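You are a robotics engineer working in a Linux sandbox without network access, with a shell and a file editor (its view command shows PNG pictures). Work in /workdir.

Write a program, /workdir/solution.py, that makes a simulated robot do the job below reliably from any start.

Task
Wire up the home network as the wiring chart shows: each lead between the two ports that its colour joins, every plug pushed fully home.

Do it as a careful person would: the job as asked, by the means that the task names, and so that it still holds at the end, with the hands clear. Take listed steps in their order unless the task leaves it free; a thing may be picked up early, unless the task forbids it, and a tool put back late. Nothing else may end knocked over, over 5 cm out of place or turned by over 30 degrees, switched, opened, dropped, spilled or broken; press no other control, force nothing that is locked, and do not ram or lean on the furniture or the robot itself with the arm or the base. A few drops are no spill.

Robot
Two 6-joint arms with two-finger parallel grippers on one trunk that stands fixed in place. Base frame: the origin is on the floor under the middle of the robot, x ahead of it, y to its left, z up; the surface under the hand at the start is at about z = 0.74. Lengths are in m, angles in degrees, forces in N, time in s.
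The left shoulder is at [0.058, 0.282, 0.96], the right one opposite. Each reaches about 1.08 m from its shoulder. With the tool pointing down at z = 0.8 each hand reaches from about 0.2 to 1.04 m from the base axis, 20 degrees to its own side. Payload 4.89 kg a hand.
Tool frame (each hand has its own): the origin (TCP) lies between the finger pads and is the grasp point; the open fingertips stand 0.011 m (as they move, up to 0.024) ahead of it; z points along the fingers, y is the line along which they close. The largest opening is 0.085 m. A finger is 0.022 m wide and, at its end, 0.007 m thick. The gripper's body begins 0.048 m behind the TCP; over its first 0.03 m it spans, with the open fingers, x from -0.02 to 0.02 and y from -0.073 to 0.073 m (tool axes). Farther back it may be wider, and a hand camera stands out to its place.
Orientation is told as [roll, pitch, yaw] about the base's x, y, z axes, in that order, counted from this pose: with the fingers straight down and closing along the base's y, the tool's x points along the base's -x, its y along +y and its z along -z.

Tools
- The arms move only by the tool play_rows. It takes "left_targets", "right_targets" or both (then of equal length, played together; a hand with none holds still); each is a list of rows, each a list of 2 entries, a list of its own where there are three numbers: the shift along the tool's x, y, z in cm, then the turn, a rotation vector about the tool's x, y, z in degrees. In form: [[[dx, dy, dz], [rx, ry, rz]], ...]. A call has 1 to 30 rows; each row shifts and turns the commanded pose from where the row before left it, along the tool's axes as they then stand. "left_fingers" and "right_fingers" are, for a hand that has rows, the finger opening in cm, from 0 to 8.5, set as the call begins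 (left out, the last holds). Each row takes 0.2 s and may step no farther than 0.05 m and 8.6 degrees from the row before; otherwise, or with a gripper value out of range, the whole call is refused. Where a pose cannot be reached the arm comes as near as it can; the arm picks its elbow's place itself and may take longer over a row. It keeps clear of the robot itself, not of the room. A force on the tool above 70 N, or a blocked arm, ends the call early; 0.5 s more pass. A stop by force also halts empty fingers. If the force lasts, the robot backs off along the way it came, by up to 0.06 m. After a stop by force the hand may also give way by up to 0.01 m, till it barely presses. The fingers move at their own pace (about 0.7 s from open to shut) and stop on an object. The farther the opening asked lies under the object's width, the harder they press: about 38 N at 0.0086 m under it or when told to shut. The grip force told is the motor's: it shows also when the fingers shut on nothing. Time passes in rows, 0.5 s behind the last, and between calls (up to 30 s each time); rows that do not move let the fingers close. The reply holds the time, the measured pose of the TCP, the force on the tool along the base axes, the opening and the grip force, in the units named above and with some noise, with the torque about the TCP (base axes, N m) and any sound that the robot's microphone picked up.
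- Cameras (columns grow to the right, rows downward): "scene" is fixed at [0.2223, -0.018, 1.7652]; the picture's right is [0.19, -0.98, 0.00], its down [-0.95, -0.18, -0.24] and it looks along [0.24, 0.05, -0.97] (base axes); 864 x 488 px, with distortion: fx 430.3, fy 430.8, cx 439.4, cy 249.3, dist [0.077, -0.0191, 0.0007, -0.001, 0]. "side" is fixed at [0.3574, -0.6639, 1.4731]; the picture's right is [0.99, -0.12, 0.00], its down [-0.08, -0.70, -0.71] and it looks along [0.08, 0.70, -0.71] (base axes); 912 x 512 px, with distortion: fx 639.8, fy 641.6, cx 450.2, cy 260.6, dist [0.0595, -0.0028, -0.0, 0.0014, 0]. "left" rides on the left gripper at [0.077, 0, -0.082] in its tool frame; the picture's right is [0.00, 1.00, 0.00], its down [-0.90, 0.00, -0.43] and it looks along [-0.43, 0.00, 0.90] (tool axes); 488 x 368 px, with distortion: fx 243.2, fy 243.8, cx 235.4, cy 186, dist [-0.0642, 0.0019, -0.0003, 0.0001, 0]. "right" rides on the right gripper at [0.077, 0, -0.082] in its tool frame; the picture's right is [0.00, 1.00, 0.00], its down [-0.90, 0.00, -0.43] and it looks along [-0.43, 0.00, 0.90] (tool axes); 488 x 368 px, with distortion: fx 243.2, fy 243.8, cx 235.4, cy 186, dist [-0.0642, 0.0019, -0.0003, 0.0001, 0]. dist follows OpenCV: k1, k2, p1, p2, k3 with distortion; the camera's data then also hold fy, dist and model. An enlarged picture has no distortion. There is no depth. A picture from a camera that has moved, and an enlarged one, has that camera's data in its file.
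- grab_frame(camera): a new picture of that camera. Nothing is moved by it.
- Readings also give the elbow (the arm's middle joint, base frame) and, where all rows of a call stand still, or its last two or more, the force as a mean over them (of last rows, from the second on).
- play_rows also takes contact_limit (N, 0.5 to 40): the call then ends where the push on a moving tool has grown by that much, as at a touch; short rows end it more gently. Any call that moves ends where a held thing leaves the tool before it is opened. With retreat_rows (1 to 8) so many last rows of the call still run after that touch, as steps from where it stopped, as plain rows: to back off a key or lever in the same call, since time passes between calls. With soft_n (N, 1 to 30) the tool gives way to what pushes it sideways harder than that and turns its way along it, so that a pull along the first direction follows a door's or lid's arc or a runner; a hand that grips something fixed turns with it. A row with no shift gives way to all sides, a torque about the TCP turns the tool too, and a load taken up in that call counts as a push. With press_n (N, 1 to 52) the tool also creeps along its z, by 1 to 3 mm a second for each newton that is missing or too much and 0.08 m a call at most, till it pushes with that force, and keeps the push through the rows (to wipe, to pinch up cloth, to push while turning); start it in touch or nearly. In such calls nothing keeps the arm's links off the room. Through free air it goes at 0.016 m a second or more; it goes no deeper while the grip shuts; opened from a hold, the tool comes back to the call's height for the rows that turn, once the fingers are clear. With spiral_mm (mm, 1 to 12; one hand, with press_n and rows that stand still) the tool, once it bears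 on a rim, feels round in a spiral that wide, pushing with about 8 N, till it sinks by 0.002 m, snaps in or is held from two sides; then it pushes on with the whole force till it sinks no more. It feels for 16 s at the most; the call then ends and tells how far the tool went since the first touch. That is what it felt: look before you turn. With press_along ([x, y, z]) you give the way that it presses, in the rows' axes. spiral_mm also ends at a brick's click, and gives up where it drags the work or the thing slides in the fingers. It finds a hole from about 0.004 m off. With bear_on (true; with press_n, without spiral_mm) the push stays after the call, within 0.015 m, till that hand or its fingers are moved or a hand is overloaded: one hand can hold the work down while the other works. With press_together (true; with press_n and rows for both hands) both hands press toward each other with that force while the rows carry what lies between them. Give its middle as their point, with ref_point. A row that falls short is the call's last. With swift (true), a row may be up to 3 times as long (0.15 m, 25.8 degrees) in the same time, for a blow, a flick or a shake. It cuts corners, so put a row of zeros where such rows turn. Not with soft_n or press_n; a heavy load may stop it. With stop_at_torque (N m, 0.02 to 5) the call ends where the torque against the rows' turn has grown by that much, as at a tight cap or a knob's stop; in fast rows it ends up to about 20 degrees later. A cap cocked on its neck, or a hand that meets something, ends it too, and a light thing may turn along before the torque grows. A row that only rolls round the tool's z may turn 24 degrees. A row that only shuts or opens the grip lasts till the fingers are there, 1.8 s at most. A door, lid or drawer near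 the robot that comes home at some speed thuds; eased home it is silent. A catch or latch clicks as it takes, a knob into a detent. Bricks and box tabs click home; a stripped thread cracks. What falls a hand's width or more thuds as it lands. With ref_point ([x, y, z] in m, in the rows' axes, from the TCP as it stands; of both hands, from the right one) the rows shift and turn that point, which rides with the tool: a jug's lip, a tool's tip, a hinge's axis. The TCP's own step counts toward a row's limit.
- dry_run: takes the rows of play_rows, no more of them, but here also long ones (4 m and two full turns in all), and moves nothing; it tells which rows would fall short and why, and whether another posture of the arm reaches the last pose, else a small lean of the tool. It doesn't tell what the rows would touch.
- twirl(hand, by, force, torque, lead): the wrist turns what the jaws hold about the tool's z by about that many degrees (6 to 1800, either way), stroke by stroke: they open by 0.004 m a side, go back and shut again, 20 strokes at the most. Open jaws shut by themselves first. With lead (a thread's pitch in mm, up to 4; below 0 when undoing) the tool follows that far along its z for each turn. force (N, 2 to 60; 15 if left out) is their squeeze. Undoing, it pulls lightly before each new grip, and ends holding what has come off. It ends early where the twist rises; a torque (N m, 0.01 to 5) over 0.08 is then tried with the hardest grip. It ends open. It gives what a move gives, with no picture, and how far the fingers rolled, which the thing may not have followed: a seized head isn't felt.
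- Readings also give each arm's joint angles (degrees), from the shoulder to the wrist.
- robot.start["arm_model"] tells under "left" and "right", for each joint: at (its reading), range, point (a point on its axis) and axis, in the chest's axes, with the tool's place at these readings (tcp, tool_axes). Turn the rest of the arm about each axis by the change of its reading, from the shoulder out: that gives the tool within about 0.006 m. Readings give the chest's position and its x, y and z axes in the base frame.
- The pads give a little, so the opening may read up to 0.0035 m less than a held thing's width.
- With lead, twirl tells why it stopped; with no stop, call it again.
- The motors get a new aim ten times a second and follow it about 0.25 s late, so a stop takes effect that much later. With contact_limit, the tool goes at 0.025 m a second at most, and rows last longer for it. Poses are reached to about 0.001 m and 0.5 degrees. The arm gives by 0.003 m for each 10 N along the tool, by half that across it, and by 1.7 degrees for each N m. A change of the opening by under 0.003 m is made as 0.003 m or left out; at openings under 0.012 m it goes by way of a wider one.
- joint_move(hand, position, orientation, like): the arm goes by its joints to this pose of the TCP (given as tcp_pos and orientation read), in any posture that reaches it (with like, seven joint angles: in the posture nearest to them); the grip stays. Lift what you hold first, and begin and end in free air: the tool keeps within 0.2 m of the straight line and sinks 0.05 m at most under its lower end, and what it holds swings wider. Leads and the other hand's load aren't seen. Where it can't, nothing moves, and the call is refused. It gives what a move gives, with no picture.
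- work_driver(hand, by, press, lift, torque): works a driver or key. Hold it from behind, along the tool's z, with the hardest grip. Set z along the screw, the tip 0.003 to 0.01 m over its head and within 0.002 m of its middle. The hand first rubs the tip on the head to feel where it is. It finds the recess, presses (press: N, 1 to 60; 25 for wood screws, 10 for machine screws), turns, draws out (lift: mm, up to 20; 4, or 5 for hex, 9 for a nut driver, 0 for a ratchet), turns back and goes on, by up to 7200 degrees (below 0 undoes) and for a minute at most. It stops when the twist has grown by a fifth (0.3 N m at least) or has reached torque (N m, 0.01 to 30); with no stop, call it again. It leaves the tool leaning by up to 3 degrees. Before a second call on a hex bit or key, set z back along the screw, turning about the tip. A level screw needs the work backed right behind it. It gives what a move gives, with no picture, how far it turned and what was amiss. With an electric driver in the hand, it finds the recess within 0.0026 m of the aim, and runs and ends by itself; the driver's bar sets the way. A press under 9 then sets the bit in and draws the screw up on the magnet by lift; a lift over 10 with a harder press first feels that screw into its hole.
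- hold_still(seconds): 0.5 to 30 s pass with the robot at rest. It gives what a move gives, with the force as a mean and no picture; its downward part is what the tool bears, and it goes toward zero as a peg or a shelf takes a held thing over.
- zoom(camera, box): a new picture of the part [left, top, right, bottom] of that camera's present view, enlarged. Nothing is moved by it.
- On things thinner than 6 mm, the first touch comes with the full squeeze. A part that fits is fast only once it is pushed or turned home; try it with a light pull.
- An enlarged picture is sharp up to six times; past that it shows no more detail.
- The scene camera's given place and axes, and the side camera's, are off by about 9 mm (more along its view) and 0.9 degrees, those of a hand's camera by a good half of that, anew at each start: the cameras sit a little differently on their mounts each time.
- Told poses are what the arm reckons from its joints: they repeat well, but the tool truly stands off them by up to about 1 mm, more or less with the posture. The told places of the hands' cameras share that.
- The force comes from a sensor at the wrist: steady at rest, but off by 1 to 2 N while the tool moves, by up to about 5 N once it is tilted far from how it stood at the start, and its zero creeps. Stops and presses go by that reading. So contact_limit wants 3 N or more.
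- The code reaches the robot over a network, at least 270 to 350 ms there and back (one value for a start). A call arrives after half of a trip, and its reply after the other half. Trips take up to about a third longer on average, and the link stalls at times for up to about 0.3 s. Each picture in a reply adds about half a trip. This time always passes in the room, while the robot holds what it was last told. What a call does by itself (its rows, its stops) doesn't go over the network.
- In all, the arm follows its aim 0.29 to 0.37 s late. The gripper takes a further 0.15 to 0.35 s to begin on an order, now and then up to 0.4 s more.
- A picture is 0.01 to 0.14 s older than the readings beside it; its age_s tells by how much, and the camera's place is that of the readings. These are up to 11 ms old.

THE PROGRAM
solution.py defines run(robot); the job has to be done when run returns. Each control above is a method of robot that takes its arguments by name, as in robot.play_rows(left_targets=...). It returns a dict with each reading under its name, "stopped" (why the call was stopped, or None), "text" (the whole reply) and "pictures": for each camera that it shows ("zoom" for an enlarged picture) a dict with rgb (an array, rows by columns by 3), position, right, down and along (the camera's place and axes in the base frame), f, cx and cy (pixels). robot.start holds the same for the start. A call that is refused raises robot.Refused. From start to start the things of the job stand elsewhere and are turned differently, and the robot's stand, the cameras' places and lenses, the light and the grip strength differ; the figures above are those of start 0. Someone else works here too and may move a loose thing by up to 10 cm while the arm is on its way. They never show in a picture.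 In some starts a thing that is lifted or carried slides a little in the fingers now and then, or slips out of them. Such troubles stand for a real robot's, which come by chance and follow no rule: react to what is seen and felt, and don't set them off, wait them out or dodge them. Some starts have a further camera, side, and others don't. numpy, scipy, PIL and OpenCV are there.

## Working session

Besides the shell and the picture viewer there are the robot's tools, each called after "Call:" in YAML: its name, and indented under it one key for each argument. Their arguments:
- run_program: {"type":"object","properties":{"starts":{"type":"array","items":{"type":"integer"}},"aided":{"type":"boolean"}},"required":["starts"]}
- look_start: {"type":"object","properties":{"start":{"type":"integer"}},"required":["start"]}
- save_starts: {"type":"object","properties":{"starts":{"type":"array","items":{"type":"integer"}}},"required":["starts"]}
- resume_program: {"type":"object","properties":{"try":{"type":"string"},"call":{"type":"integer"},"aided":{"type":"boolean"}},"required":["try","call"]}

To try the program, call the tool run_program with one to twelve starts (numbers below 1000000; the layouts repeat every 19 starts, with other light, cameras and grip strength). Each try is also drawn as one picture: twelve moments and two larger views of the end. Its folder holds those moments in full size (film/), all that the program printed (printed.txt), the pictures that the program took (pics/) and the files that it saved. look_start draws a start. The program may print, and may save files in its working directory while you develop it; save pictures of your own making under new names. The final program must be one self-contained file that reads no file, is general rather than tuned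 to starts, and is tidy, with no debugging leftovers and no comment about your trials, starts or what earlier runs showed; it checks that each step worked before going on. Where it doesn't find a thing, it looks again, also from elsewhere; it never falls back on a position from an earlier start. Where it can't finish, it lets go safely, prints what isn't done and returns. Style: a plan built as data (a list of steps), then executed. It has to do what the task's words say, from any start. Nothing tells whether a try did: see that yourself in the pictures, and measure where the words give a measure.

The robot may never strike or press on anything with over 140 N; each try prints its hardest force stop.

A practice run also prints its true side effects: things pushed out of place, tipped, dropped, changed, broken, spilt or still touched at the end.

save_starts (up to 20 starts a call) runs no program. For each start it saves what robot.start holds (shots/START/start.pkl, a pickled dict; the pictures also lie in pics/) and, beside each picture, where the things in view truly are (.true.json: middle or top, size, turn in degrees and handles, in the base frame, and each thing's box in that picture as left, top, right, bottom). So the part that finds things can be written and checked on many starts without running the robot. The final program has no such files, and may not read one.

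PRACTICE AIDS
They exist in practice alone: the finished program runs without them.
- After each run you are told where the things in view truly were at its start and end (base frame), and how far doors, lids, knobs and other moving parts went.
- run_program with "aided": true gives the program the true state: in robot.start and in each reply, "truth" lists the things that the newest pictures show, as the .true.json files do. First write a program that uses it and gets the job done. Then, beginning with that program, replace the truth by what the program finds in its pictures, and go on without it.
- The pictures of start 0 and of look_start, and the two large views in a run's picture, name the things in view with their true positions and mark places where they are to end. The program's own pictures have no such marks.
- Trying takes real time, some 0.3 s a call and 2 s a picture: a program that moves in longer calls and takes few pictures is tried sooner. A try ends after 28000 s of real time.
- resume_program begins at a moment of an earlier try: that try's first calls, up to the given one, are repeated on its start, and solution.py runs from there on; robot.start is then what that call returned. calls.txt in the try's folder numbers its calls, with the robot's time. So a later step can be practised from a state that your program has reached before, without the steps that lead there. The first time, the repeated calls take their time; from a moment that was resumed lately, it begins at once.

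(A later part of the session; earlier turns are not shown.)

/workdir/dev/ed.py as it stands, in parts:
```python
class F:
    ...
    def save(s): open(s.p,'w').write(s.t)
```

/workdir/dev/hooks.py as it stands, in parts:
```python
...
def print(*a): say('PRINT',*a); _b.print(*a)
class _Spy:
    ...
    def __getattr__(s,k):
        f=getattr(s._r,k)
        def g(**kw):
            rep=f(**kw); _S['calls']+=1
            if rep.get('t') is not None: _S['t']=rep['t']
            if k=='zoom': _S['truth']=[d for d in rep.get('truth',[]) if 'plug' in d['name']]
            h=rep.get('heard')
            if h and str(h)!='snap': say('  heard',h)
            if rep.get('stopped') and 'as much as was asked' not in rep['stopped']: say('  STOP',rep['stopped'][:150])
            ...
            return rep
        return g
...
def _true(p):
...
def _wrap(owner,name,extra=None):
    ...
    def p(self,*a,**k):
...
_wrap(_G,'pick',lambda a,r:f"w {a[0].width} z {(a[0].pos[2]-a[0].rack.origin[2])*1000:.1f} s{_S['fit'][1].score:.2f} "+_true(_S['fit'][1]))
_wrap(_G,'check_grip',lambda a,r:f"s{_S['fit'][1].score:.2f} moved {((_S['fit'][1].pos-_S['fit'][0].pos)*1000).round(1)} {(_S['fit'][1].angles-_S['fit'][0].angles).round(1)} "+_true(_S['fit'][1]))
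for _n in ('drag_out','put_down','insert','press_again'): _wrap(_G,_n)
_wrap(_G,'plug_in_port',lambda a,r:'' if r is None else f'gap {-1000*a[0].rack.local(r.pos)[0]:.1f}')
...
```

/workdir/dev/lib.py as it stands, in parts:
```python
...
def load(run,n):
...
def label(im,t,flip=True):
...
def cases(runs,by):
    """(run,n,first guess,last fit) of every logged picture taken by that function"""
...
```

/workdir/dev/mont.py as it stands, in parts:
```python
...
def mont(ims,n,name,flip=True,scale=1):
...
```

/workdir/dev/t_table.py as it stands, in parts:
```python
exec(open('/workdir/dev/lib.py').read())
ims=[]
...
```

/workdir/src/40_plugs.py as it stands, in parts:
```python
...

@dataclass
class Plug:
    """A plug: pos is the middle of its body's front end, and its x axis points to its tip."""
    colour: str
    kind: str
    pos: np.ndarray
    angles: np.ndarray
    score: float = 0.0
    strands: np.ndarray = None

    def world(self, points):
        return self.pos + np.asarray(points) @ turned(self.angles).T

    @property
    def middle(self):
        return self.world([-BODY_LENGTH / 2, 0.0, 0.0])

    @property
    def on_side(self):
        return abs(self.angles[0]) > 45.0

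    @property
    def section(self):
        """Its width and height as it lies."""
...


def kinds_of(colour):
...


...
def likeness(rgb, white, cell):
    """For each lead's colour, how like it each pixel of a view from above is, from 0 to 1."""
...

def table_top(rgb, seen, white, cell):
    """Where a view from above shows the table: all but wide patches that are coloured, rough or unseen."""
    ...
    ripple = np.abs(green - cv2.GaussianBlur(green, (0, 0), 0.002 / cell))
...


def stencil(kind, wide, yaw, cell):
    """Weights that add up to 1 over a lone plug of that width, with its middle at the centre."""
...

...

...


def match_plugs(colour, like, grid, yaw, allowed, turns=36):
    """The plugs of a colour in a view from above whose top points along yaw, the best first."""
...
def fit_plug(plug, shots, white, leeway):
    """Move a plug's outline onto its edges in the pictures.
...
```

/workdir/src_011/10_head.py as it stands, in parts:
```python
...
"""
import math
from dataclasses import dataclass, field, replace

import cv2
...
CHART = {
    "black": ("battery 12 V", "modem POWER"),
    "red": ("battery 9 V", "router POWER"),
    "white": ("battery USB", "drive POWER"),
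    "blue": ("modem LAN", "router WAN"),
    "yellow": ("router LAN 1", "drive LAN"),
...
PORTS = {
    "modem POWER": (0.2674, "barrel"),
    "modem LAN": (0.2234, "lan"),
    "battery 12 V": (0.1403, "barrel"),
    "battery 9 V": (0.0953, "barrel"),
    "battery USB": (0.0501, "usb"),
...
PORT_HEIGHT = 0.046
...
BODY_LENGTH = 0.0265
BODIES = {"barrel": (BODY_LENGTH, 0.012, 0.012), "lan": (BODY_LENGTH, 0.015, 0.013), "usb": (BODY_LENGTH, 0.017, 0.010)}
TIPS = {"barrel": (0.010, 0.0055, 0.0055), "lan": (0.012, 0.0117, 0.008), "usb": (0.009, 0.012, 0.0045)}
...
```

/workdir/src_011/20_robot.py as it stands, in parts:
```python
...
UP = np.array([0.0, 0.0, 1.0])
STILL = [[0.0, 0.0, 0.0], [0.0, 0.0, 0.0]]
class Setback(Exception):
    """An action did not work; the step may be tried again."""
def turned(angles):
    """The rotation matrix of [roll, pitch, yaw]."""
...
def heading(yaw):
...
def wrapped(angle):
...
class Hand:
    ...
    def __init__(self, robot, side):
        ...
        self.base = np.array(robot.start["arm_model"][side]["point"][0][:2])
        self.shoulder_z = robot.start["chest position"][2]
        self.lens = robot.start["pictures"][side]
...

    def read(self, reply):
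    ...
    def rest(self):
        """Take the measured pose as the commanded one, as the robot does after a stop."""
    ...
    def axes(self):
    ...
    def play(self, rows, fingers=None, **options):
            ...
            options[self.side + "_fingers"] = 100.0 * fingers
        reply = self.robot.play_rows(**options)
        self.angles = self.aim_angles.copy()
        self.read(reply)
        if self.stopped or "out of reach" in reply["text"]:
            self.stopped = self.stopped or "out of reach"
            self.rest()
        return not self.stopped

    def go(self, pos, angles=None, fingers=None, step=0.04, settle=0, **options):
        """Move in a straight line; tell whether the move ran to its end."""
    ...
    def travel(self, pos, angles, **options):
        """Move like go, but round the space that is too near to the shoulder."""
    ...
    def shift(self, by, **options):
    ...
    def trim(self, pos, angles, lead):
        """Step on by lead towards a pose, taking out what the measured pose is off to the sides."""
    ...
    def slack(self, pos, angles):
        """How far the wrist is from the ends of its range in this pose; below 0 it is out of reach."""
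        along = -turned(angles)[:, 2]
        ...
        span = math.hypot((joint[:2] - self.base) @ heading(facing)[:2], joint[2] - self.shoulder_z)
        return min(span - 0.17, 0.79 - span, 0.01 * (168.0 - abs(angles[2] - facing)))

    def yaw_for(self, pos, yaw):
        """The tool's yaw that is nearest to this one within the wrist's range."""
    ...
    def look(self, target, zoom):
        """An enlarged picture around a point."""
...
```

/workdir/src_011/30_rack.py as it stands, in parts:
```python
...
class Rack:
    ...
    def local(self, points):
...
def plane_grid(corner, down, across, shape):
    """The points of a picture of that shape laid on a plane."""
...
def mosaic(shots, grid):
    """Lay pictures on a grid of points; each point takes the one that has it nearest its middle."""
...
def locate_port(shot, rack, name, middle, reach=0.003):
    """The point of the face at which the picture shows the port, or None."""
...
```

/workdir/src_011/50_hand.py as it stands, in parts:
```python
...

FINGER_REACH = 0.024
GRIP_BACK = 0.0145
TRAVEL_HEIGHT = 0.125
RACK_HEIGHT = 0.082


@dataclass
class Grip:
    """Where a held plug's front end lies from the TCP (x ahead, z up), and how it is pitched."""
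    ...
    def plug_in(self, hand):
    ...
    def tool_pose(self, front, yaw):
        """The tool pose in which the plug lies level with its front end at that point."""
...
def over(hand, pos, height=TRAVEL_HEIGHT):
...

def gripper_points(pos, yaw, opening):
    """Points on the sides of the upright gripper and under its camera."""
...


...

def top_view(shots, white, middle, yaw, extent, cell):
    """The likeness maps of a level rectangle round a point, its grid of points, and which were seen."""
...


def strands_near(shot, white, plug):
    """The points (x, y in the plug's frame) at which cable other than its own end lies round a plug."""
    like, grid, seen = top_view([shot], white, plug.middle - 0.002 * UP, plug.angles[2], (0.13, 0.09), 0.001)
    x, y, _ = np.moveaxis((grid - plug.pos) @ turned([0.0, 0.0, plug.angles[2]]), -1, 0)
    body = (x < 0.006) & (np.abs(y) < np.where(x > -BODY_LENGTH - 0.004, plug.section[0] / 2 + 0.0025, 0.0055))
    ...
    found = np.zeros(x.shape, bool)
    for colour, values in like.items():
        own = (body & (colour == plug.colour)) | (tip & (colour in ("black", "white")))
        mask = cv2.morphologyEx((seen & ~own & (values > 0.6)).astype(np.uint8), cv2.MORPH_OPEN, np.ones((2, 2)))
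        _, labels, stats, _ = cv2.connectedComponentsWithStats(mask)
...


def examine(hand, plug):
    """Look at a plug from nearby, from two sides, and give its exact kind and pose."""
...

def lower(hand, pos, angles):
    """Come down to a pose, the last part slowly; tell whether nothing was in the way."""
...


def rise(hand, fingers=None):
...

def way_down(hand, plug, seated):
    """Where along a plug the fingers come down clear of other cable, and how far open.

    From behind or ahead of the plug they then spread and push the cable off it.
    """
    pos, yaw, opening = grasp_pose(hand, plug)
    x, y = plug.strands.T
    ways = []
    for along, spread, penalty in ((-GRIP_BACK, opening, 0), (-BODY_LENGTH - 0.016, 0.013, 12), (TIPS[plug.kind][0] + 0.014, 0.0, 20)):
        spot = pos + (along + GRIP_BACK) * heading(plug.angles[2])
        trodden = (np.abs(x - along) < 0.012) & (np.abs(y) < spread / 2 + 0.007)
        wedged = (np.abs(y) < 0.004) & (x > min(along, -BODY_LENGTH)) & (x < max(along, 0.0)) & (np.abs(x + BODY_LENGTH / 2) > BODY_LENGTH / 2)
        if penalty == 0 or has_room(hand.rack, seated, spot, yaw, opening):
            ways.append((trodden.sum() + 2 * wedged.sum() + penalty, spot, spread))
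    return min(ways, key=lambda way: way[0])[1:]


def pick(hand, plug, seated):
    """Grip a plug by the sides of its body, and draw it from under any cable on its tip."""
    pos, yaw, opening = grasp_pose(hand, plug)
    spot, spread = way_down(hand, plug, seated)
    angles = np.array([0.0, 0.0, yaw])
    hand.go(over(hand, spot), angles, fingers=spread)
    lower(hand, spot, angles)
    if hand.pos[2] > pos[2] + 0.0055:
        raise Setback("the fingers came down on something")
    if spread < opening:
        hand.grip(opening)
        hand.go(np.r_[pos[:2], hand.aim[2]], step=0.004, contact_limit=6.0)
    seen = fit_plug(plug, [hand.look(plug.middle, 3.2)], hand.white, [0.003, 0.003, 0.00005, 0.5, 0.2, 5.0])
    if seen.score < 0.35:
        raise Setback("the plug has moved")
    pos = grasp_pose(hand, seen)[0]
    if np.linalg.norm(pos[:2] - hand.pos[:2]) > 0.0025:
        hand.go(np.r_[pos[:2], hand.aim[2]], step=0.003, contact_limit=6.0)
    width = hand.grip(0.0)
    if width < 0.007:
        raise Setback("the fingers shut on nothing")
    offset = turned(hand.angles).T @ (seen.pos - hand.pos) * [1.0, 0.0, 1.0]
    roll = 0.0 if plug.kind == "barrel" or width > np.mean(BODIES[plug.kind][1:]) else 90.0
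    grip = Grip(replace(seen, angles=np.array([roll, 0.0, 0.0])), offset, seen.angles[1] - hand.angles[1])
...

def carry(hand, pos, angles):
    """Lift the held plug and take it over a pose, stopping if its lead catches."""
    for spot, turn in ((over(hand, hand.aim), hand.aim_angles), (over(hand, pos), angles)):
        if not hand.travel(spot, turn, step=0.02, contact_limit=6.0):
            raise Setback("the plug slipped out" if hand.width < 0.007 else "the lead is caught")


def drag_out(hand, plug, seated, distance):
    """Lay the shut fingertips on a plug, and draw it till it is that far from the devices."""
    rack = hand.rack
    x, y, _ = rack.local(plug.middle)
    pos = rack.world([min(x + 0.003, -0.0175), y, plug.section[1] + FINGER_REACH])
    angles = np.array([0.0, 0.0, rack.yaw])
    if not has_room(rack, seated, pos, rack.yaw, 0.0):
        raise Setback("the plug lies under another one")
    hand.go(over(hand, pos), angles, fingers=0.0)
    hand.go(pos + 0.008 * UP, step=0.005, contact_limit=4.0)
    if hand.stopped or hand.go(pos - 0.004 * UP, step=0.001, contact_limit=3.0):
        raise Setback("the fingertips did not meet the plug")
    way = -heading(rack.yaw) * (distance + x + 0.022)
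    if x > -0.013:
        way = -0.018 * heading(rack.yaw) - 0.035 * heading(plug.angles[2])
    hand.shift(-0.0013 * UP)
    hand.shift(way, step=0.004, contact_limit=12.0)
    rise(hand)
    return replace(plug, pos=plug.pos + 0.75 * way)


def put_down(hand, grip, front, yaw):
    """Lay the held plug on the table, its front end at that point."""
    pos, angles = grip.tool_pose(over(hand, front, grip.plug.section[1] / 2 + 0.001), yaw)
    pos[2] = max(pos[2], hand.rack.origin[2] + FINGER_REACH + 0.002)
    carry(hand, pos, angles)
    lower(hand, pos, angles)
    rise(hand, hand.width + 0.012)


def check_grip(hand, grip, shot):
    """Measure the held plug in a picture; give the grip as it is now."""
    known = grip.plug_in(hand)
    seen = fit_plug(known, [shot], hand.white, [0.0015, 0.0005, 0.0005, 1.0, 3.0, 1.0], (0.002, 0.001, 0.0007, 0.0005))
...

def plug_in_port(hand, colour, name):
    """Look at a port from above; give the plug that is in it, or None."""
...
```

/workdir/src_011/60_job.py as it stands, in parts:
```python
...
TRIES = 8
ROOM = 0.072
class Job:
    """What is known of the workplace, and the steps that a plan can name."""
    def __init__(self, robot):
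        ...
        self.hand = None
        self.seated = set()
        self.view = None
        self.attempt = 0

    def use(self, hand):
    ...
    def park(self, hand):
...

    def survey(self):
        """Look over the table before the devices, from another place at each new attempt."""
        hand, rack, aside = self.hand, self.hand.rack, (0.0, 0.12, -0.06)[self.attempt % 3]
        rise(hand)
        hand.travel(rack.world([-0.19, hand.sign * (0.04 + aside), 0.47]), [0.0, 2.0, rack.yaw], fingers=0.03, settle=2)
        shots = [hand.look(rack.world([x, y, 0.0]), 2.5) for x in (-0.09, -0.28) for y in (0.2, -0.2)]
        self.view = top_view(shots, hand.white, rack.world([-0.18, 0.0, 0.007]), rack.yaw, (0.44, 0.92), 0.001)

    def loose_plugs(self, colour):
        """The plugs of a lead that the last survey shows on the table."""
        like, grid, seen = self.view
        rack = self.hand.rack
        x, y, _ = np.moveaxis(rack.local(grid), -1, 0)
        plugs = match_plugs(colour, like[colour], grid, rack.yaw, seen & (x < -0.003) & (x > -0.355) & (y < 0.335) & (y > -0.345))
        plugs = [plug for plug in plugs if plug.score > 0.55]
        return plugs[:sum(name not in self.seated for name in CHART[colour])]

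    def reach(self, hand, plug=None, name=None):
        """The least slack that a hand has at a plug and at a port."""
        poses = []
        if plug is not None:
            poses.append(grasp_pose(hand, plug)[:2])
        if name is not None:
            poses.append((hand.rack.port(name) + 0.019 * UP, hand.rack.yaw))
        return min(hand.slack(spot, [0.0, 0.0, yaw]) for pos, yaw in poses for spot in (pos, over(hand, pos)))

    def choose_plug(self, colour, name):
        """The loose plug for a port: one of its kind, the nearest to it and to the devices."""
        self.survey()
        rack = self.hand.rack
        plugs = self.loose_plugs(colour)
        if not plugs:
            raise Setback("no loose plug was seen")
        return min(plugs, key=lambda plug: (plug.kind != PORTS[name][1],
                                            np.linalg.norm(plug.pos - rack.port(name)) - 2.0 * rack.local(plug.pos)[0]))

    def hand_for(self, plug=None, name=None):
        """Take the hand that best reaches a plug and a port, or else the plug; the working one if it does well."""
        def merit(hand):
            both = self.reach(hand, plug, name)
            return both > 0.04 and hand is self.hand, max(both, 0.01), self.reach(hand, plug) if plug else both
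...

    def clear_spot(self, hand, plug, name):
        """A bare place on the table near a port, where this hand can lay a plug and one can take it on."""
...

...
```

View /workdir/view/show.png

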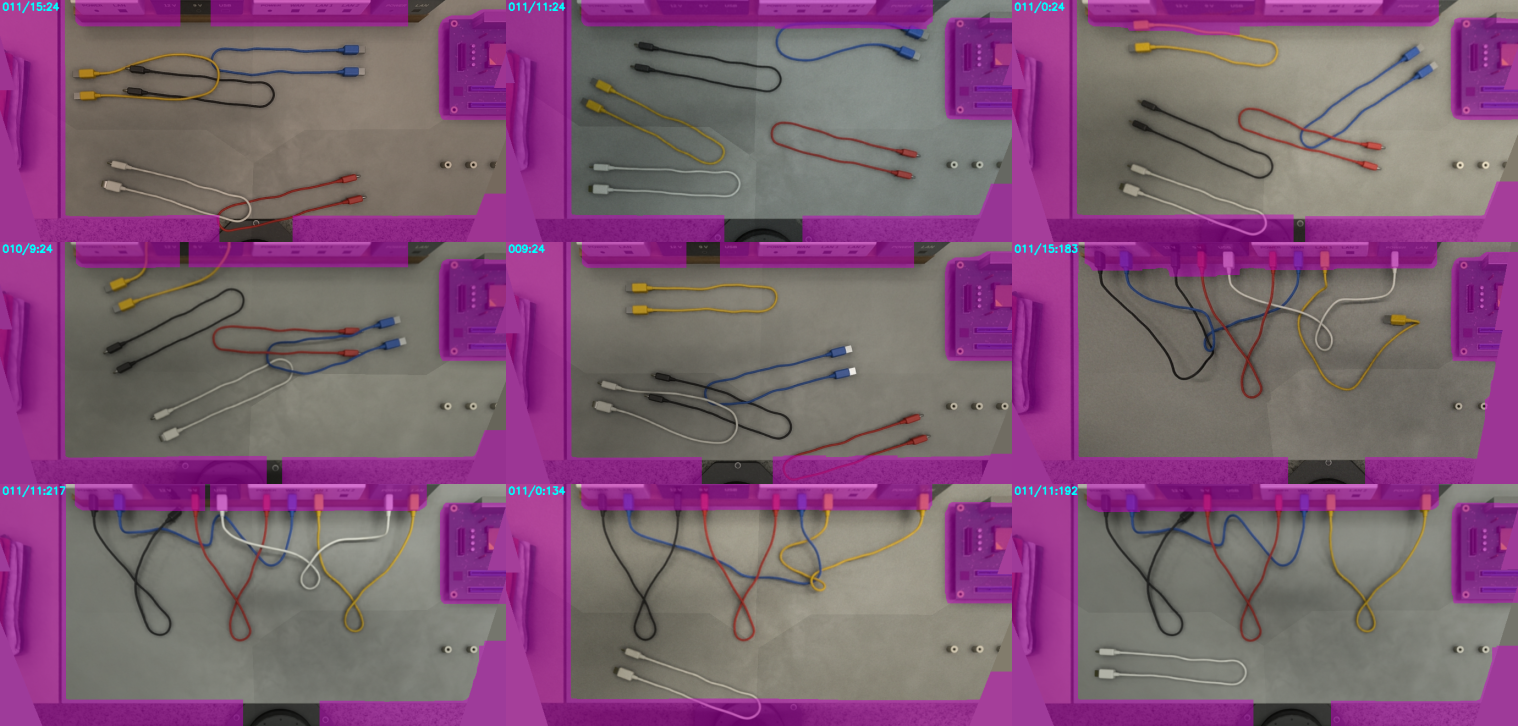

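```bash
cd /workdir; python - <<'E'
from dev.ed import F
f=F('src/40_plugs.py')
f.cut('def table_top(','def stencil(','''def table_top(rgb, seen, skipped, white, cell):
    """Where a view from above shows the table: all but wide patches that are coloured, dark, rough or unseen."""
    red, green, blue = np.moveaxis(np.log((cv2.GaussianBlur(rgb, (0, 0), 0.001 / cell) + 3.0 * white) / white), -1, 0)
    ripple = cv2.GaussianBlur(np.abs(green - cv2.GaussianBlur(green, (0, 0), 0.002 / cell)), (0, 0), 0.003 / cell)
    other = ((np.hypot(red - green, green - blue) > 0.12) | (green < np.median(green) - 0.6)
             | (ripple > max(0.012, 1.8 * np.percentile(ripple[seen], 30))))
    small, large = (np.ones((2 * round(size / cell / 2) + 1,) * 2, np.uint8) for size in (0.008, 0.075))
    other = cv2.morphologyEx(((other & ~skipped) | ~seen).astype(np.uint8), cv2.MORPH_CLOSE, small)
    return seen & (cv2.morphologyEx(other, cv2.MORPH_OPEN, large) == 0)


''')
f.save()

f=F('src/20_robot.py')
f.rep('''        self.shoulder_z = robot''','''        self.shoulder_z = robot''')
f.rep('''        reply = self.robot.play_rows(**options)
''','''        try:
            reply = self.robot.play_rows(**options)
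        except self.robot.Refused as refusal:
            self.rest()
            raise Setback(f"a move was refused: {refusal}") from refusal
''')
f.rep('''        """How far the wrist is from the ends of its range in this pose; below 0 it is out of reach."""''',
'''        """How far the wrist is from its range's ends and the other shoulder; below 0 a pose is out of reach."""''')
f.rep('''        return min(span - 0.17, 0.79 - span, 0.01 * (168.0 - abs(angles[2] - facing)))''',
'''        apart = np.linalg.norm(wrist[:2] - self.base * [1.0, -1.0])
        return min(span - 0.17, 0.79 - span, 0.01 * (168.0 - abs(angles[2] - facing)), max(0.25 * (apart - 0.2), 0.006))''')
f.save()

f=F('src/50_hand.py')
f.cut('def gripper_points(','def top_view(','''def gripper_points(pos, angles, opening):
    """Points on the sides of the gripper and under its camera."""
    heights = np.arange(-FINGER_REACH, 0.0701, 0.004)
    wide = np.interp(heights, [-FINGER_REACH, -0.005, 0.027, 0.07], [opening / 2 + 0.007, opening / 2 + 0.017, opening / 2 + 0.033, 0.066])
    deep = np.interp(heights, [-FINGER_REACH, 0.027, 0.046, 0.047], [0.011, 0.015, 0.015, 0.02])
    points = [np.c_[x * deep, y * wide, heights] for x in (-1, 1) for y in np.linspace(-1, 1, 9)]
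    points.append(np.array([[x, y, 0.062] for x in (-0.1, -0.055) for y in (-0.025, 0.025)]))
    return pos + np.concatenate(points) @ turned(angles).T


def off_table(hand, pos, angles, opening, gap):
    """The TCP's place, raised if need be so that the gripper keeps a gap to the table."""
    return pos + max(0.0, hand.rack.origin[2] + gap - gripper_points(pos, angles, opening)[:, 2].min()) * UP


def has_room(rack, seated, pos, angles, opening):
    """Whether the gripper can come down to this pose past the devices and the plugs in them."""
    x, y, z = rack.local(gripper_points(pos, angles, opening)).T
    hits = (x > -0.002) & (np.abs(y) < RACK_HALF_LENGTH) & (z < RACK_HEIGHT)
    for name in seated:
        half = np.where(x > -0.04, 0.011, 0.005)
        hits |= (x > -0.06) & (np.abs(y - PORTS[name][0]) < half) & (z < PORT_HEIGHT + half)
    return not hits.any()


def grasp_pose(hand, plug):
    """The tool pose for gripping a plug, leaning back for one that points up, and the opening to come down with."""
    yaw = hand.yaw_for(plug.middle, plug.angles[2])
    angles = np.array([0.0, max(plug.angles[1], -25.0) if plug.angles[1] < -4.5 else 0.0, yaw])
    opening = plug.section[0] + 0.012 + 0.0005 * abs(wrapped(yaw - plug.angles[2]))
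    pos = plug.world([-GRIP_BACK, 0.0, 0.0]) + turned(angles) @ [0.0, 0.0, GRIP_HEIGHT]
    return off_table(hand, pos, angles, opening, 0.0008), angles, opening


''')
f.rep('''GRIP_BACK = 0.0145
''','''GRIP_BACK = 0.0145
GRIP_HEIGHT = 0.0188
''').rep('''RACK_HEIGHT = 0.082
''','''RACK_HEIGHT = 0.082
RACK_HALF_LENGTH = 0.315
''')
f.cut('def top_view(','def strands_near(','''@dataclass
class View:
    """A level rectangle seen from above: its points, their colours, which were seen, and which leads they are like."""
    grid: np.ndarray
    rgb: np.ndarray
    seen: np.ndarray
    like: dict


def top_view(shots, white, middle, yaw, extent):
    ahead, left = heading(yaw), heading(yaw + 90.0)
    shape = tuple(round(side / CELL) for side in extent)
    grid = plane_grid(middle + extent[0] / 2 * ahead + extent[1] / 2 * left, -CELL * ahead, -CELL * left, shape)
    rgb, seen = mosaic(shots, grid)
    if not seen.any():
        raise Setback("the camera did not get the place in view")
    rgb[~seen] = np.median(rgb[seen], axis=0)
    return View(grid, rgb, seen, likeness(rgb, white, CELL))


''')
f.rep('''FINGER_REACH = 0.024
''','''CELL = 0.001
FINGER_REACH = 0.024
''')
f.rep('''    like, grid, seen = top_view([shot], white, plug.middle - 0.002 * UP, plug.angles[2], (0.13, 0.09), 0.001)
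    x, y, _ = np.moveaxis((grid - plug.pos)''','''    view = top_view([shot], white, plug.middle - 0.002 * UP, plug.angles[2], (0.13, 0.09))
    x, y, _ = np.moveaxis((view.grid - plug.pos)''').rep('in like.items():','in view.like.items():').rep('(seen & ~own','(view.seen & ~own')
f.cut('def examine(','def lower(','''def fit_guess(hand, guess, shots):
    """The best fit of either kind of a lead's plugs round a guess, lying flat or on its side, low or propped up."""
    fits = []
    for height in (0.009, 0.026):
        sight = guess.middle - shots[-1].origin
        pos = guess.pos + sight * (hand.rack.origin[2] + height - guess.middle[2]) / sight[2]
        for roll in (0.0, 90.0):
            for kind in kinds_of(guess.colour):
                if not roll or kind != "barrel" and max(fit.score for fit in fits) < 0.85:
                    start = Plug(guess.colour, kind, pos, np.array([roll, 0.0, guess.angles[2]]))
                    fit = fit_plug(start, shots, hand.white, [0.004, 0.003, 0.004, 12.0, 12.0, 6.0])
                    fits.append(replace(fit, score=fit.score - 0.0005 * roll))
        if max(fit.score for fit in fits) > 0.6:
            break
    return max(fits, key=lambda fit: fit.score)


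def examine(hand, plug):
    """Look at a plug from nearby, from two sides, and give its exact kind and pose."""
    pos, (_, _, yaw), opening = grasp_pose(hand, plug)
    aside = heading(yaw + 90.0)
    if aside @ heading(hand.rack.yaw) * (hand.rack.local(pos)[0] + 0.15) > 0.0:
        aside = -aside
    shots = []
    for spot in (over(hand, pos + 0.06 * aside, TRAVEL_HEIGHT + 0.02), over(hand, pos)):
        hand.travel(spot, [0.0, 0.0, yaw], fingers=opening, settle=1)
        shots.append(hand.look(plug.middle, 2.8))
    view = top_view(shots[1:], hand.white, plug.middle, yaw, (0.13, 0.13))
    near = view.seen & (np.linalg.norm(view.grid - plug.middle, axis=-1) < 0.02)
    best = replace(plug, score=0.0)
    for guess in match_plugs(plug.colour, view.like[plug.colour], view.grid, yaw, near)[:2] + [plug]:
        if best.score < 0.6:
            best = max(best, fit_guess(hand, guess, shots), key=lambda fit: fit.score)
    if best.score < 0.42 or any(np.linalg.norm(best.pos - hand.rack.port(name)) < 0.005 for name in CHART[plug.colour]):
        raise Setback("no loose plug where one seemed to lie")
    if abs(best.angles[1]) < 4.5 and best.middle[2] < over(hand, best.pos, best.section[1] / 2 + 0.0035)[2]:
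        flat = replace(best, pos=over(hand, best.pos, best.section[1] / 2), angles=best.angles * [1.0, 0.0, 1.0])
        best = fit_plug(flat, shots[1:], hand.white, [0.002, 0.002, 0.00005, 3.0, 0.1, 2.0])
    return replace(best, strands=strands_near(shots[1], hand.white, best))


''')
f.cut('def way_down(','def carry(','''def way_down(hand, plug, seated):
    """Where along a plug the fingers come down clear of other cable, and how far open.

    From behind or ahead of the plug they then spread and push the cable off it.
    """
    pos, angles, opening = grasp_pose(hand, plug)
    x, y = plug.strands.T
    ways = []
    for along, spread, penalty in ((-GRIP_BACK, opening, 0), (-BODY_LENGTH - 0.016, 0.013, 12), (TIPS[plug.kind][0] + 0.014, 0.0, 20)):
        spot = pos + (along + GRIP_BACK) * heading(plug.angles[2])
        trodden = (np.abs(x - along) < 0.012) & (np.abs(y) < spread / 2 + 0.007)
        wedged = (np.abs(y) < 0.004) & (x > min(along, -BODY_LENGTH)) & (x < max(along, 0.0)) & (np.abs(x + BODY_LENGTH / 2) > BODY_LENGTH / 2)
        if penalty == 0 or has_room(hand.rack, seated, spot, angles, opening):
            ways.append((trodden.sum() + 2 * wedged.sum() + penalty, spot, spread))
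    return min(ways, key=lambda way: way[0])[1:]


def pick(hand, plug, seated):
    """Grip a plug by the sides of its body, and draw it from under any cable on its tip."""
    pos, angles, opening = grasp_pose(hand, plug)
    spot, spread = way_down(hand, plug, seated)
    hand.go(over(hand, spot), angles, fingers=spread)
    lower(hand, spot, angles)
    if hand.pos[2] > pos[2] + 0.0055:
        raise Setback("the fingers came down on something")
    if spread < opening:
        hand.grip(opening)
        hand.go(np.r_[pos[:2], hand.aim[2]], step=0.004, contact_limit=6.0)
    seen = fit_plug(plug, [hand.look(plug.middle, 2.8)], hand.white, [0.006, 0.002, 0.0007, 4.0, 3.0, 5.0])
    if seen.score < 0.4:
        raise Setback("the plug has moved")
    pos = grasp_pose(hand, replace(seen, angles=np.r_[plug.angles[:2], seen.angles[2]]))[0]
    if np.linalg.norm(pos[:2] - hand.pos[:2]) > 0.002 and has_room(hand.rack, seated, pos, angles, opening):
        hand.go(np.r_[pos[:2], hand.aim[2]], step=0.003, contact_limit=6.0)
    width = hand.grip(0.0)
    if width < THINNEST_PLUG:
        raise Setback("the fingers shut on nothing")
    offset = turned(hand.angles).T @ (seen.pos - hand.pos) * [1.0, 0.0, 1.0]
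    roll = 0.0 if plug.kind == "barrel" or width > np.mean(BODIES[plug.kind][1:]) else 90.0
    grip = Grip(replace(seen, angles=np.array([roll, 0.0, 0.0])), offset, seen.angles[1] - hand.angles[1])
    x, y = plug.strands.T
    back = hand.aim - 0.022 * heading(angles[2]) + 0.002 * UP
    if np.any((x > -BODY_LENGTH / 2) & (x < TIPS[plug.kind][0]) & (np.abs(y) < 0.012)) and has_room(hand.rack, seated, back, angles, width):
        hand.go(back, step=0.004, contact_limit=4.0)
    return grip


''')
f.rep('''GRIP_HEIGHT = 0.0188
''','''GRIP_HEIGHT = 0.0188
THINNEST_PLUG = 0.007
''')
f.cut('def carry(',None,'''def carry(hand, pos, angles):
    """Lift the held plug and take it over a pose, stopping if its lead catches."""
    for spot, turn in ((over(hand, hand.aim), hand.aim_angles), (over(hand, pos), angles)):
        arrived = hand.travel(spot, turn, step=0.02, contact_limit=6.0)
        if hand.width < THINNEST_PLUG:
            raise Setback("the plug slipped out")
        if not arrived:
            raise Setback("the lead is caught")


def drag_out(hand, plug, seated, distance):
    """Lay the shut fingertips on a plug, and draw it till it is that far from the devices."""
    rack = hand.rack
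    x, y, z = rack.local(plug.middle)
    pos = rack.world([min(x + 0.003, -0.0175), y, z + plug.section[1] / 2 + FINGER_REACH])
    angles = np.array([0.0, 0.0, rack.yaw])
    if not has_room(rack, seated, pos, angles, 0.0):
        raise Setback("the plug lies under another one")
    hand.go(over(hand, pos), angles, fingers=0.0)
    if hand.go(pos + 0.008 * UP, step=0.005, contact_limit=4.0):
        hand.go(over(hand, pos, plug.section[1] + FINGER_REACH - 0.004), step=0.001, contact_limit=3.0)
    if not hand.stopped or hand.pos[2] > pos[2] + 0.008:
        raise Setback("the fingertips did not meet the plug")
    way = -heading(rack.yaw) * (distance + x + 0.022)
    if x > -0.013:
        way = -0.018 * heading(rack.yaw) - 0.035 * heading(plug.angles[2])
    hand.shift(-0.0013 * UP)
    hand.shift(way, step=0.004, contact_limit=12.0)
    rise(hand)


def put_down(hand, grip, front, roll):
    """Lay the held plug on the table, its front end at that point, rolled by so much."""
    angles = np.array([roll, -np.clip(grip.pitch, -10.0, 25.0), hand.rack.yaw])
    pos = over(hand, front, grip.plug.section[1] / 2 + 0.001) - turned(angles) @ grip.offset
    pos = off_table(hand, pos, angles, hand.width + 0.012, 0.002)
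    carry(hand, pos, angles)
    lower(hand, pos, angles)
    rise(hand, hand.width + 0.012)


def measure_grip(hand, grip):
    """Look at the held plug; give the grip as it is now, or None, and the picture."""
    known = grip.plug_in(hand)
    shot = hand.look(known.world([-0.005, 0.0, 0.0]), 2.5)
    for leeway in ([0.003, 0.0007, 0.0008, 1.0, 3.0, 1.0], [0.006, 0.0007, 0.003, 1.0, 12.0, 1.0]):
        seen = fit_plug(known, [shot], hand.white, leeway)
        if seen.score > 0.3:
            return Grip(grip.plug, turned(hand.angles).T @ (seen.pos - hand.pos), seen.angles[1] - hand.angles[1]), shot
    return None, shot


def snapped_in(hand):
    return "snap" in hand.heard or "click" in hand.heard


def push_home(hand, grip, port):
    """Push the held plug into a port till it goes no farther; tell whether it snapped in."""
    inward, tip = heading(hand.rack.yaw), TIPS[grip.plug.kind][0]
    idle, snapped, push = hand.force @ inward, False, 0.0
    gap = (port - grip.plug_in(hand).pos) @ inward
    for _ in range(14):
        before, stroke = gap, 0.002 if push > 35.0 else 0.004
        hand.shift(stroke * inward, step=0.001)
        push, gap = idle - hand.force @ inward, (port - grip.plug_in(hand).pos) @ inward
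        snapped = snapped or snapped_in(hand)
        stalled = before - gap < 0.15 * stroke
        if hand.stopped or push > 56.0 or gap < -0.006 or (stalled and (push > 22.0 if snapped else push > 10.0 and gap > tip - 0.003)):
            break
    hand.go(hand.pos, hand.aim_angles)
    return snapped


def feel_for_port(hand):
    """Feel round with the held plug's tip on the device till it finds the hole; tell whether it snapped in."""
    hand.play([STILL] * 2, press_n=12.0, spiral_mm=5.0, press_along=(hand.axes.T @ heading(hand.rack.yaw)).tolist())
    hand.rest()
    return snapped_in(hand)


def insert(hand, grip, name):
    """Bring the held plug before a port, line it up by sight and push it home; tell whether that worked."""
    rack = hand.rack
    port, inward, tip = rack.port(name), heading(rack.yaw), TIPS[grip.plug.kind][0]
    carry(hand, *grip.tool_pose(port - (tip + 0.013) * inward, rack.yaw))
    for up in (0.0005, 0.002, -0.002):
        if not hand.go(*grip.tool_pose(port - (tip + 0.013) * inward, rack.yaw), step=0.005, settle=1, contact_limit=5.0):
            return False
        grip, shot = measure_grip(hand, grip)
        if grip is None or not -8.0 < grip.pitch < 28.0 or grip.offset[0] < 0.011:
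            return False
        aim = locate_port(shot, rack, name, port)
        if aim is None:
            aim, grip = port, replace(grip, offset=grip.offset * [1.0, 0.0, 1.0])
        aim = aim + up * UP
        if not hand.go(*grip.tool_pose(aim - (tip + 0.006) * inward, rack.yaw), step=0.004, contact_limit=5.0):
            continue
        for gap in (0.003, 0.001):
            hand.trim(*grip.tool_pose(aim - (tip + gap) * inward, rack.yaw), 0.002 * inward)
        home = push_home(hand, grip, port)
        if not home and (port - grip.plug_in(hand).pos) @ inward > tip - 0.003:
            home = feel_for_port(hand) | push_home(hand, grip, port)
        if hand.width < THINNEST_PLUG:
            raise Setback("the plug slipped out")
        seen = None if home else measure_grip(hand, grip)[0]
        if home or (seen is not None and (port - seen.plug_in(hand).pos) @ inward < 0.002):
            rise(hand, hand.width + 0.012)
            return True
        grip = seen or grip
    return False


def press_again(hand, plug, name):
    """Grip a plug that stands in its port, and push it home."""
    pos, angles = plug.world([-GRIP_BACK - 0.002, 0.0, GRIP_HEIGHT]), np.array([0.0, 0.0, hand.rack.yaw])
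    hand.go(over(hand, pos), angles, fingers=plug.section[0] + 0.01)
    if lower(hand, pos, angles) and hand.grip(0.0) > THINNEST_PLUG:
        push_home(hand, Grip(plug, turned(hand.angles).T @ (plug.pos - hand.pos), 0.0), hand.rack.port(name))
    rise(hand, plug.section[0] + 0.012)


def plug_in_port(hand, colour, name):
    """Look at a port from above, from up to three places; give the plug that is in it, or None."""
    rack = hand.rack
    home = Plug(colour, PORTS[name][1], rack.port(name) - 0.001 * heading(rack.yaw), np.array([0.0, 0.0, rack.yaw]))
    for aside in (0.0, 0.04, -0.04):
        hand.travel(over(hand, home.world([-0.015, hand.sign * aside, 0.0]), TRAVEL_HEIGHT + 0.02), home.angles, fingers=0.03, settle=1)
        fit = fit_plug(home, [hand.look(home.middle, 4.0)], hand.white, [0.004, 0.001, 0.0002, 1.0, 1.5, 2.0])
        if fit.score > 0.45:
            return fit
    return None
''')
f.save()
E
cat > dev/t_port.py <<'E'
exec(open('/workdir/dev/lib.py').read())
P=[];N=[]
for run,n,d,f in cases(sys.argv[1:],'plug_in_port'):
    g=f[0][0]; r=d['rack']; lee=[0.004, 0.001, 0.0002, 1.0, 1.5, 2.0]
    g=replace(g,pos=g.pos-0.001*heading(r.yaw))
    b=fit_plug(g,[d['shot']],d['white'],lee); P.append((round(b.score,2),round(-1000*r.local(b.pos)[0],1),g.colour,run,n))
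    if g.colour in('white','black'):
        for s in (-0.022,0.022):
            b=fit_plug(replace(g,pos=g.world([0,s,0])),[d['shot']],d['white'],lee); N.append(round(b.score,2))
print(len(P),sorted(P)[:8]); print('gaps',sorted(p[1] for p in P)[:3],sorted(P,key=lambda p:p[1])[-6:]); print(sorted(N)[-8:])
E
python dev/t_port.py 009 010/9 011/0 011/11 011/15
```

```text
78 [(0.03, np.float64(-1.7), 'black', '011/11', 101), (0.15, np.float64(-6.9), 'black', '011/11', 102), (0.55, np.float64(-1.1), 'black', '010/9', 95), (0.57, np.float64(-0.1), 'black', '011/11', 265), (0.59, np.float64(-0.3), 'black', '011/11', 92), (0.66, np.float64(-1.4), 'black', '011/0', 156), (0.68, np.float64(-1.3), 'black', '010/9', 130), (0.68, np.float64(-0.2), 'black', '010/9', 104)]
gaps [np.float64(-6.9), np.float64(-1.9), np.float64(-1.9)] [(0.98, np.float64(0.1), 'white', '010/9', 124), (0.92, np.float64(0.1), 'black', '011/15', 230), (0.86, np.float64(0.2), 'red', '010/9', 77), (1.0, np.float64(0.2), 'red', '010/9', 127), (0.89, np.float64(0.3), 'red', '011/0', 155), (0.85, np.float64(0.4), 'yellow', '010/9', 41)]
[0.13, 0.13, 0.14, 0.17, 0.17, 0.19, 0.23, 0.23]
```

```bash
cd /workdir; python - <<'E'
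from dev.ed import F
f=F('src/50_hand.py')
f.rep('''    roll = 0.0 if plug.kind == "barrel" or width > np.mean(BODIES[plug.kind][1:]) else 90.0
    grip = Grip(replace(seen, angles=np.array([roll, 0.0, 0.0])), offset, seen.angles[1] - hand.angles[1])
''','''    lies = [replace(seen, kind=kind, angles=np.array([roll, 0.0, 0.0])) for kind in kinds_of(plug.colour) for roll in (0.0, 90.0)]
    grip = Grip(min(lies, key=lambda lie: abs(lie.section[0] - width)), offset, seen.angles[1] - hand.angles[1])
''')
f.save()
f=F('src/60_job.py')
f.rep('''        self.seated = set()
        self.view = None
        self.attempt = 0
''','''        self.seated, self.pushed_at = set(), set()
        self.view = self.table = None
        self.attempt, self.false_leads, self.pushes = 0, [], 0
''').rep('false_leads','ruled_out')
f.cut('    def survey(','    def hand_for(','''    def survey(self):
        """Look over the table before the devices, from another place at each new attempt."""
        hand, rack, aside = self.hand, self.hand.rack, (0.0, 0.12, -0.06)[self.attempt % 3]
        rise(hand)
        hand.travel(rack.world([-0.19, hand.sign * (0.04 + aside), 0.47]), [0.0, 2.0, rack.yaw], fingers=0.03, settle=2)
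        shots = [hand.look(rack.world([x, y, 0.0]), 2.5) for x in (-0.09, -0.28) for y in (0.2, -0.2)]
        self.view = top_view(shots, hand.white, rack.world([-0.18, 0.0, 0.007]), rack.yaw, (0.44, 0.92))
        x, y, _ = np.moveaxis(rack.local(self.view.grid), -1, 0)
        beside = np.abs(y) > RACK_HALF_LENGTH
        self.table = table_top(self.view.rgb, self.view.seen, ~beside & (x > -0.03), hand.white, CELL) & (beside | (x < -0.011))

    def loose_plugs(self, colour, least=0.55):
        """The plugs of a lead that the last survey shows on the table."""
        allowed = cv2.dilate(self.table.astype(np.uint8), np.ones((17, 17))) > 0
        plugs = [plug for plug in match_plugs(colour, self.view.like[colour], self.view.grid, self.hand.rack.yaw, allowed)
                 if all(np.linalg.norm(plug.middle - spot) > 0.015 for spot in self.ruled_out)]
        return [plug for plug in plugs if plug.score > max(least, plugs[0].score - 0.4)][:len(self.open_ports(colour))]

    def open_ports(self, colour):
        return [name for name in CHART[colour] if name not in self.seated]

    def clearance(self, plug):
        return -self.hand.rack.local(plug.middle)[0]

    def reach(self, hand, plug=None, name=None):
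        """The least slack that a hand has at a plug and at a port."""
        poses = []
        if plug is not None:
            poses.append(grasp_pose(hand, plug)[:2])
        if name is not None:
            poses.append((hand.rack.port(name) + GRIP_HEIGHT * UP, [0.0, 0.0, hand.rack.yaw]))
        return min(hand.slack(spot, angles) for pos, angles in poses for spot in (pos, over(hand, pos)))

    def choose_plug(self, colour, name):
        """The loose plug for a port: one of its kind, the nearest to it and to the devices."""
        self.survey()
        plugs = self.loose_plugs(colour) or self.loose_plugs(colour, 0.0)
        if not plugs:
            self.ruled_out = []
            raise Setback("no loose plug was seen")
        return min(plugs, key=lambda plug: (plug.kind != PORTS[name][1],
                                            np.linalg.norm(plug.pos - self.hand.rack.port(name)) + 2.0 * self.clearance(plug)))

''')
f.cut('    def clear_spot(',None,'''    def approach(self, plug, name=None):
        """Bring a hand over a plug of the survey and examine it; the next survey skips a place that has none."""
        self.ruled_out.append(plug.middle)
        plug = examine(self.hand_for(plug, name), plug)
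        self.ruled_out = []
        return plug

    def clear_spot(self, plug, name):
        """A bare place on the table near a port, where the working hand can lay a plug and a hand can take it on."""
        hand, rack, view = self.hand, self.hand.rack, self.view
        bare = cv2.distanceTransform((self.table & (np.maximum.reduce(list(view.like.values())) < 0.6)).astype(np.uint8), cv2.DIST_L2, 3)
        best = (-np.inf, None)
        for middle, room in zip(view.grid[::10, ::10].reshape(-1, 3), CELL * bare[::10, ::10].ravel()):
            worth = 10.0 * min(room, 0.035) - np.linalg.norm(middle - rack.port(name))
            if worth > best[0] and room > 0.0 and rack.local(middle)[0] < -0.095:
                laid = replace(plug, pos=middle + 0.01 * heading(rack.yaw), angles=np.array([0.0, 0.0, rack.yaw]))
                if min(self.reach(hand, laid), max(self.reach(other, laid, name) for other in self.hands.values())) > 0.02:
                    best = (worth, laid.pos)
        if best[1] is None:
            raise Setback("there is no place to lay the plug")
        return best[1]

    def draw_out(self, colour):
        """Draw a lead's plugs away from the devices, the outer one first, to make room for the gripper."""
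        for _ in range(7):
            self.survey()
            plugs = sorted(self.loose_plugs(colour), key=self.clearance)
            if not plugs or self.clearance(plugs[0]) > ROOM - 0.004:
                return
            inner, outer = plugs[0], plugs[-1]
            in_the_way = outer is not inner and self.clearance(outer) < ROOM + 0.027 and abs(outer.middle[1] - inner.middle[1]) < 0.05
            plug = self.approach(outer if in_the_way else inner)
            drag_out(self.hand, plug, self.seated, ROOM + 0.033 * in_the_way)

    def plug_in(self, colour, name):
        """Fetch a loose plug and push it into its port; or first draw it out, or lay it down for a new grip."""
        plug = self.approach(self.choose_plug(colour, name), name)
        hand = self.hand
        if not has_room(hand.rack, self.seated, *grasp_pose(hand, plug)):
            drag_out(hand, plug, self.seated, max(ROOM, self.clearance(plug) + 0.015))
            return
        grip = pick(hand, plug, self.seated)
        name = min(self.open_ports(colour), key=lambda port: (PORTS[port][1] != grip.plug.kind, port != name))
        square = PORTS[name][1] == grip.plug.kind and abs(hand.width - BODIES[grip.plug.kind][1]) < 0.0009
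        if square and self.reach(hand, name=name) > 0.005:
            self.pushed_at.add(name)
            self.pushes += 1
            if insert(hand, grip, name):
                self.seated.add(name)
                return
        roll = 55.0 * (-1.0) ** self.attempt if grip.plug.on_side else 0.0
        put_down(hand, grip, self.clear_spot(plug, name), roll)
        raise Setback("the plug was laid down for a new grip")

    def secure(self, colour, name):
        """Look whether a port has its plug, and push that again if it stands out."""
        hand = self.hand_for(name=name)
        for _ in range(3):
            plug = plug_in_port(hand, colour, name)
            if plug is None:
                self.seated.discard(name)
                self.pushed_at.discard(name)
                return False
            if name in self.seated and hand.rack.local(plug.pos)[0] > -0.0009:
                return True
            self.seated.add(name)
            self.pushes += 1
            press_again(hand, plug, name)
        raise Setback("the plug does not go home")

    def connect(self, colour, name):
        """See to it that a port has its plug fully home."""
        for _ in range(5):
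            if name in self.pushed_at and self.secure(colour, name):
                return
            self.plug_in(colour, name)
        raise Setback("the plug is not in yet")

    def let_go(self):
        """Set down what the working hand holds, and lift the hand clear."""
        hand = self.hand
        if hand is not None:
            if THINNEST_PLUG < hand.width < 0.024 and hand.squeeze > 5.0:
                hand.shift(-0.03 * heading(hand.rack.yaw), step=0.005, contact_limit=6.0)
                lower(hand, off_table(hand, over(hand, hand.aim, 0.0), hand.aim_angles, 0.03, 0.003), hand.aim_angles)
            rise(hand, 0.03)

    def stand_clear(self):
        if self.hand is not None:
            self.park(self.hand)

    def wiring_plan(self):
        """The steps of the wiring: the leads nearest to the devices first, and of each the nearer port first."""
        plugs = {colour: sorted(self.loose_plugs(colour), key=self.clearance) for colour in CHART}
        order = sorted(CHART, key=lambda colour: self.clearance(plugs[colour][0]) if plugs[colour] else math.inf)
        plan = [("draw_out", colour) for colour in order[::-1] if plugs[colour] and self.clearance(plugs[colour][0]) < ROOM]
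        for colour in order:
            start = plugs[colour][0].pos if plugs[colour] else self.hand.rack.origin
            names = sorted(CHART[colour], key=lambda name: (PORTS[name][1] == "barrel", np.linalg.norm(self.hand.rack.port(name) - start)))
            plan += [("connect", colour, name) for name in names]
        return plan

    def execute(self, plan):
        """Carry out each step, trying again after a setback; give the steps that were not done."""
        undone = []
        for step, *arguments in plan:
            self.ruled_out = []
            for self.attempt in range(TRIES):
                try:
                    getattr(self, step)(*arguments)
                    break
                except Setback as setback:
                    print(f"{step} {', '.join(arguments)}: {setback}")
                    with suppress(Setback):
                        self.let_go()
            else:
                undone.append((step, *arguments))
        return undone


SETUP_PLAN = [("find_devices",), ("calibrate_camera", "right"), ("calibrate_camera", "left"), ("survey",)]
CHECK_PLAN = sorted((("connect", colour, name) for colour in CHART for name in CHART[colour]), key=lambda step: -PORTS[step[2]][0])


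def run(robot):
    job = Job(robot)
    undone = CHECK_PLAN
    if not any(job.execute([step]) for step in SETUP_PLAN):
        job.execute(job.wiring_plan())
        for _ in range(3):
            pushes = job.pushes
            undone = job.execute(CHECK_PLAN)
            if job.pushes == pushes:
                break
    job.execute([("stand_clear",)])
    for _, colour, name in undone:
        print(f"Not done: the {colour} lead is not home in {name}.")
    if not undone:
        print("All five leads are wired as the chart shows.")
''')
f.save()
F('src/10_head.py').rep('''import math
''','''import math
from contextlib import suppress
''').save()

f=F('dev/hooks.py')
f.rep("        f=getattr(s._r,k)\n","        f=getattr(s._r,k)\n        if k=='Refused': return f\n")
f.cut("_wrap(_G,'check_grip'","for _n in ('drag_out'","""_wrap(_G,'measure_grip',lambda a,r:f"s{_S['fit'][1].score:.2f} moved {((_S['fit'][1].pos-_S['fit'][0].pos)*1000).round(1)} {(_S['fit'][1].angles-_S['fit'][0].angles).round(1)} "+_true(_S['fit'][1]))
_wrap(_G,'feel_for_port',lambda a,r:f"{(a[0].pos*1000).round(1)} {a[0].force} "+_S['text'])
""")
f.rep("            h=rep.get('heard')\n","            h=rep.get('heard'); _S['text']=' | '.join(l for l in rep.get('text','').split('\\n') if ': ' not in l[:24])[:500]\n")
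f.rep("    return r\n_wrap(Job,'calibrate_camera'","""    if _tb.extract_stack(limit=2)[0].name=='insert' and name in MISAIM and name not in _S:
        _S[name]=1; r=(middle if r is None else r)+0.001*np.array(MISAIM[name])
    return r
MISAIM={}
_wrap(Job,'calibrate_camera'""")
f.save()
E
cat > dev/misaim.py <<'E'
MISAIM.update({'router POWER':(0,2.0,-3.0),'router WAN':(0,-2.0,2.0),'battery USB':(0,1.0,-3.0)})
E
dev/build.sh dev/hooks.py dev/misaim.py; cat > dev/t_table.py <<'E'
exec(open('/workdir/dev/lib.py').read())
import types
ims=[]
for a in sys.argv[1:]:
    run,n=a.split(':'); n=int(n)
    ds=[load(run,k) for k in range(n-3,n+1)]; it=iter(ds)
    j=Job.__new__(Job); j.attempt=0; j.ruled_out=[]; j.seated=set()
    j.hand=types.SimpleNamespace(rack=ds[0]['rack'],white=ds[0]['white'],sign=1,aim=np.array([0,0,2.]),travel=lambda *a,**k:1,look=lambda *a:next(it)['shot'])
    j.survey(); im=j.view.rgb.astype('u1'); m=j.table; im[~m]=im[~m]//2+np.array([100,0,100],'u1'); r=j.hand.rack
    for c in CHART:
        for p in j.loose_plugs(c,0):
            x,y,_=r.local(p.middle); u,v=int((0.46-y)*1000),int((0.04-x)*1000); cv2.circle(im,(u,v),20,(0,255,0),2); cv2.putText(im,f'{c[:3]}{p.score*100:.0f}',(u+20,v),0,0.7,(0,255,255),2)
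    ims.append(label(im,a,False))
mont(ims,3,'/workdir/view/show.png',False,0.55)
E
python dev/t_table.py 011/15:24 011/11:24 011/0:24 010/9:24 009:24 011/15:183 011/11:217 011/0:134 011/11:106
```

```text
built 1350
```

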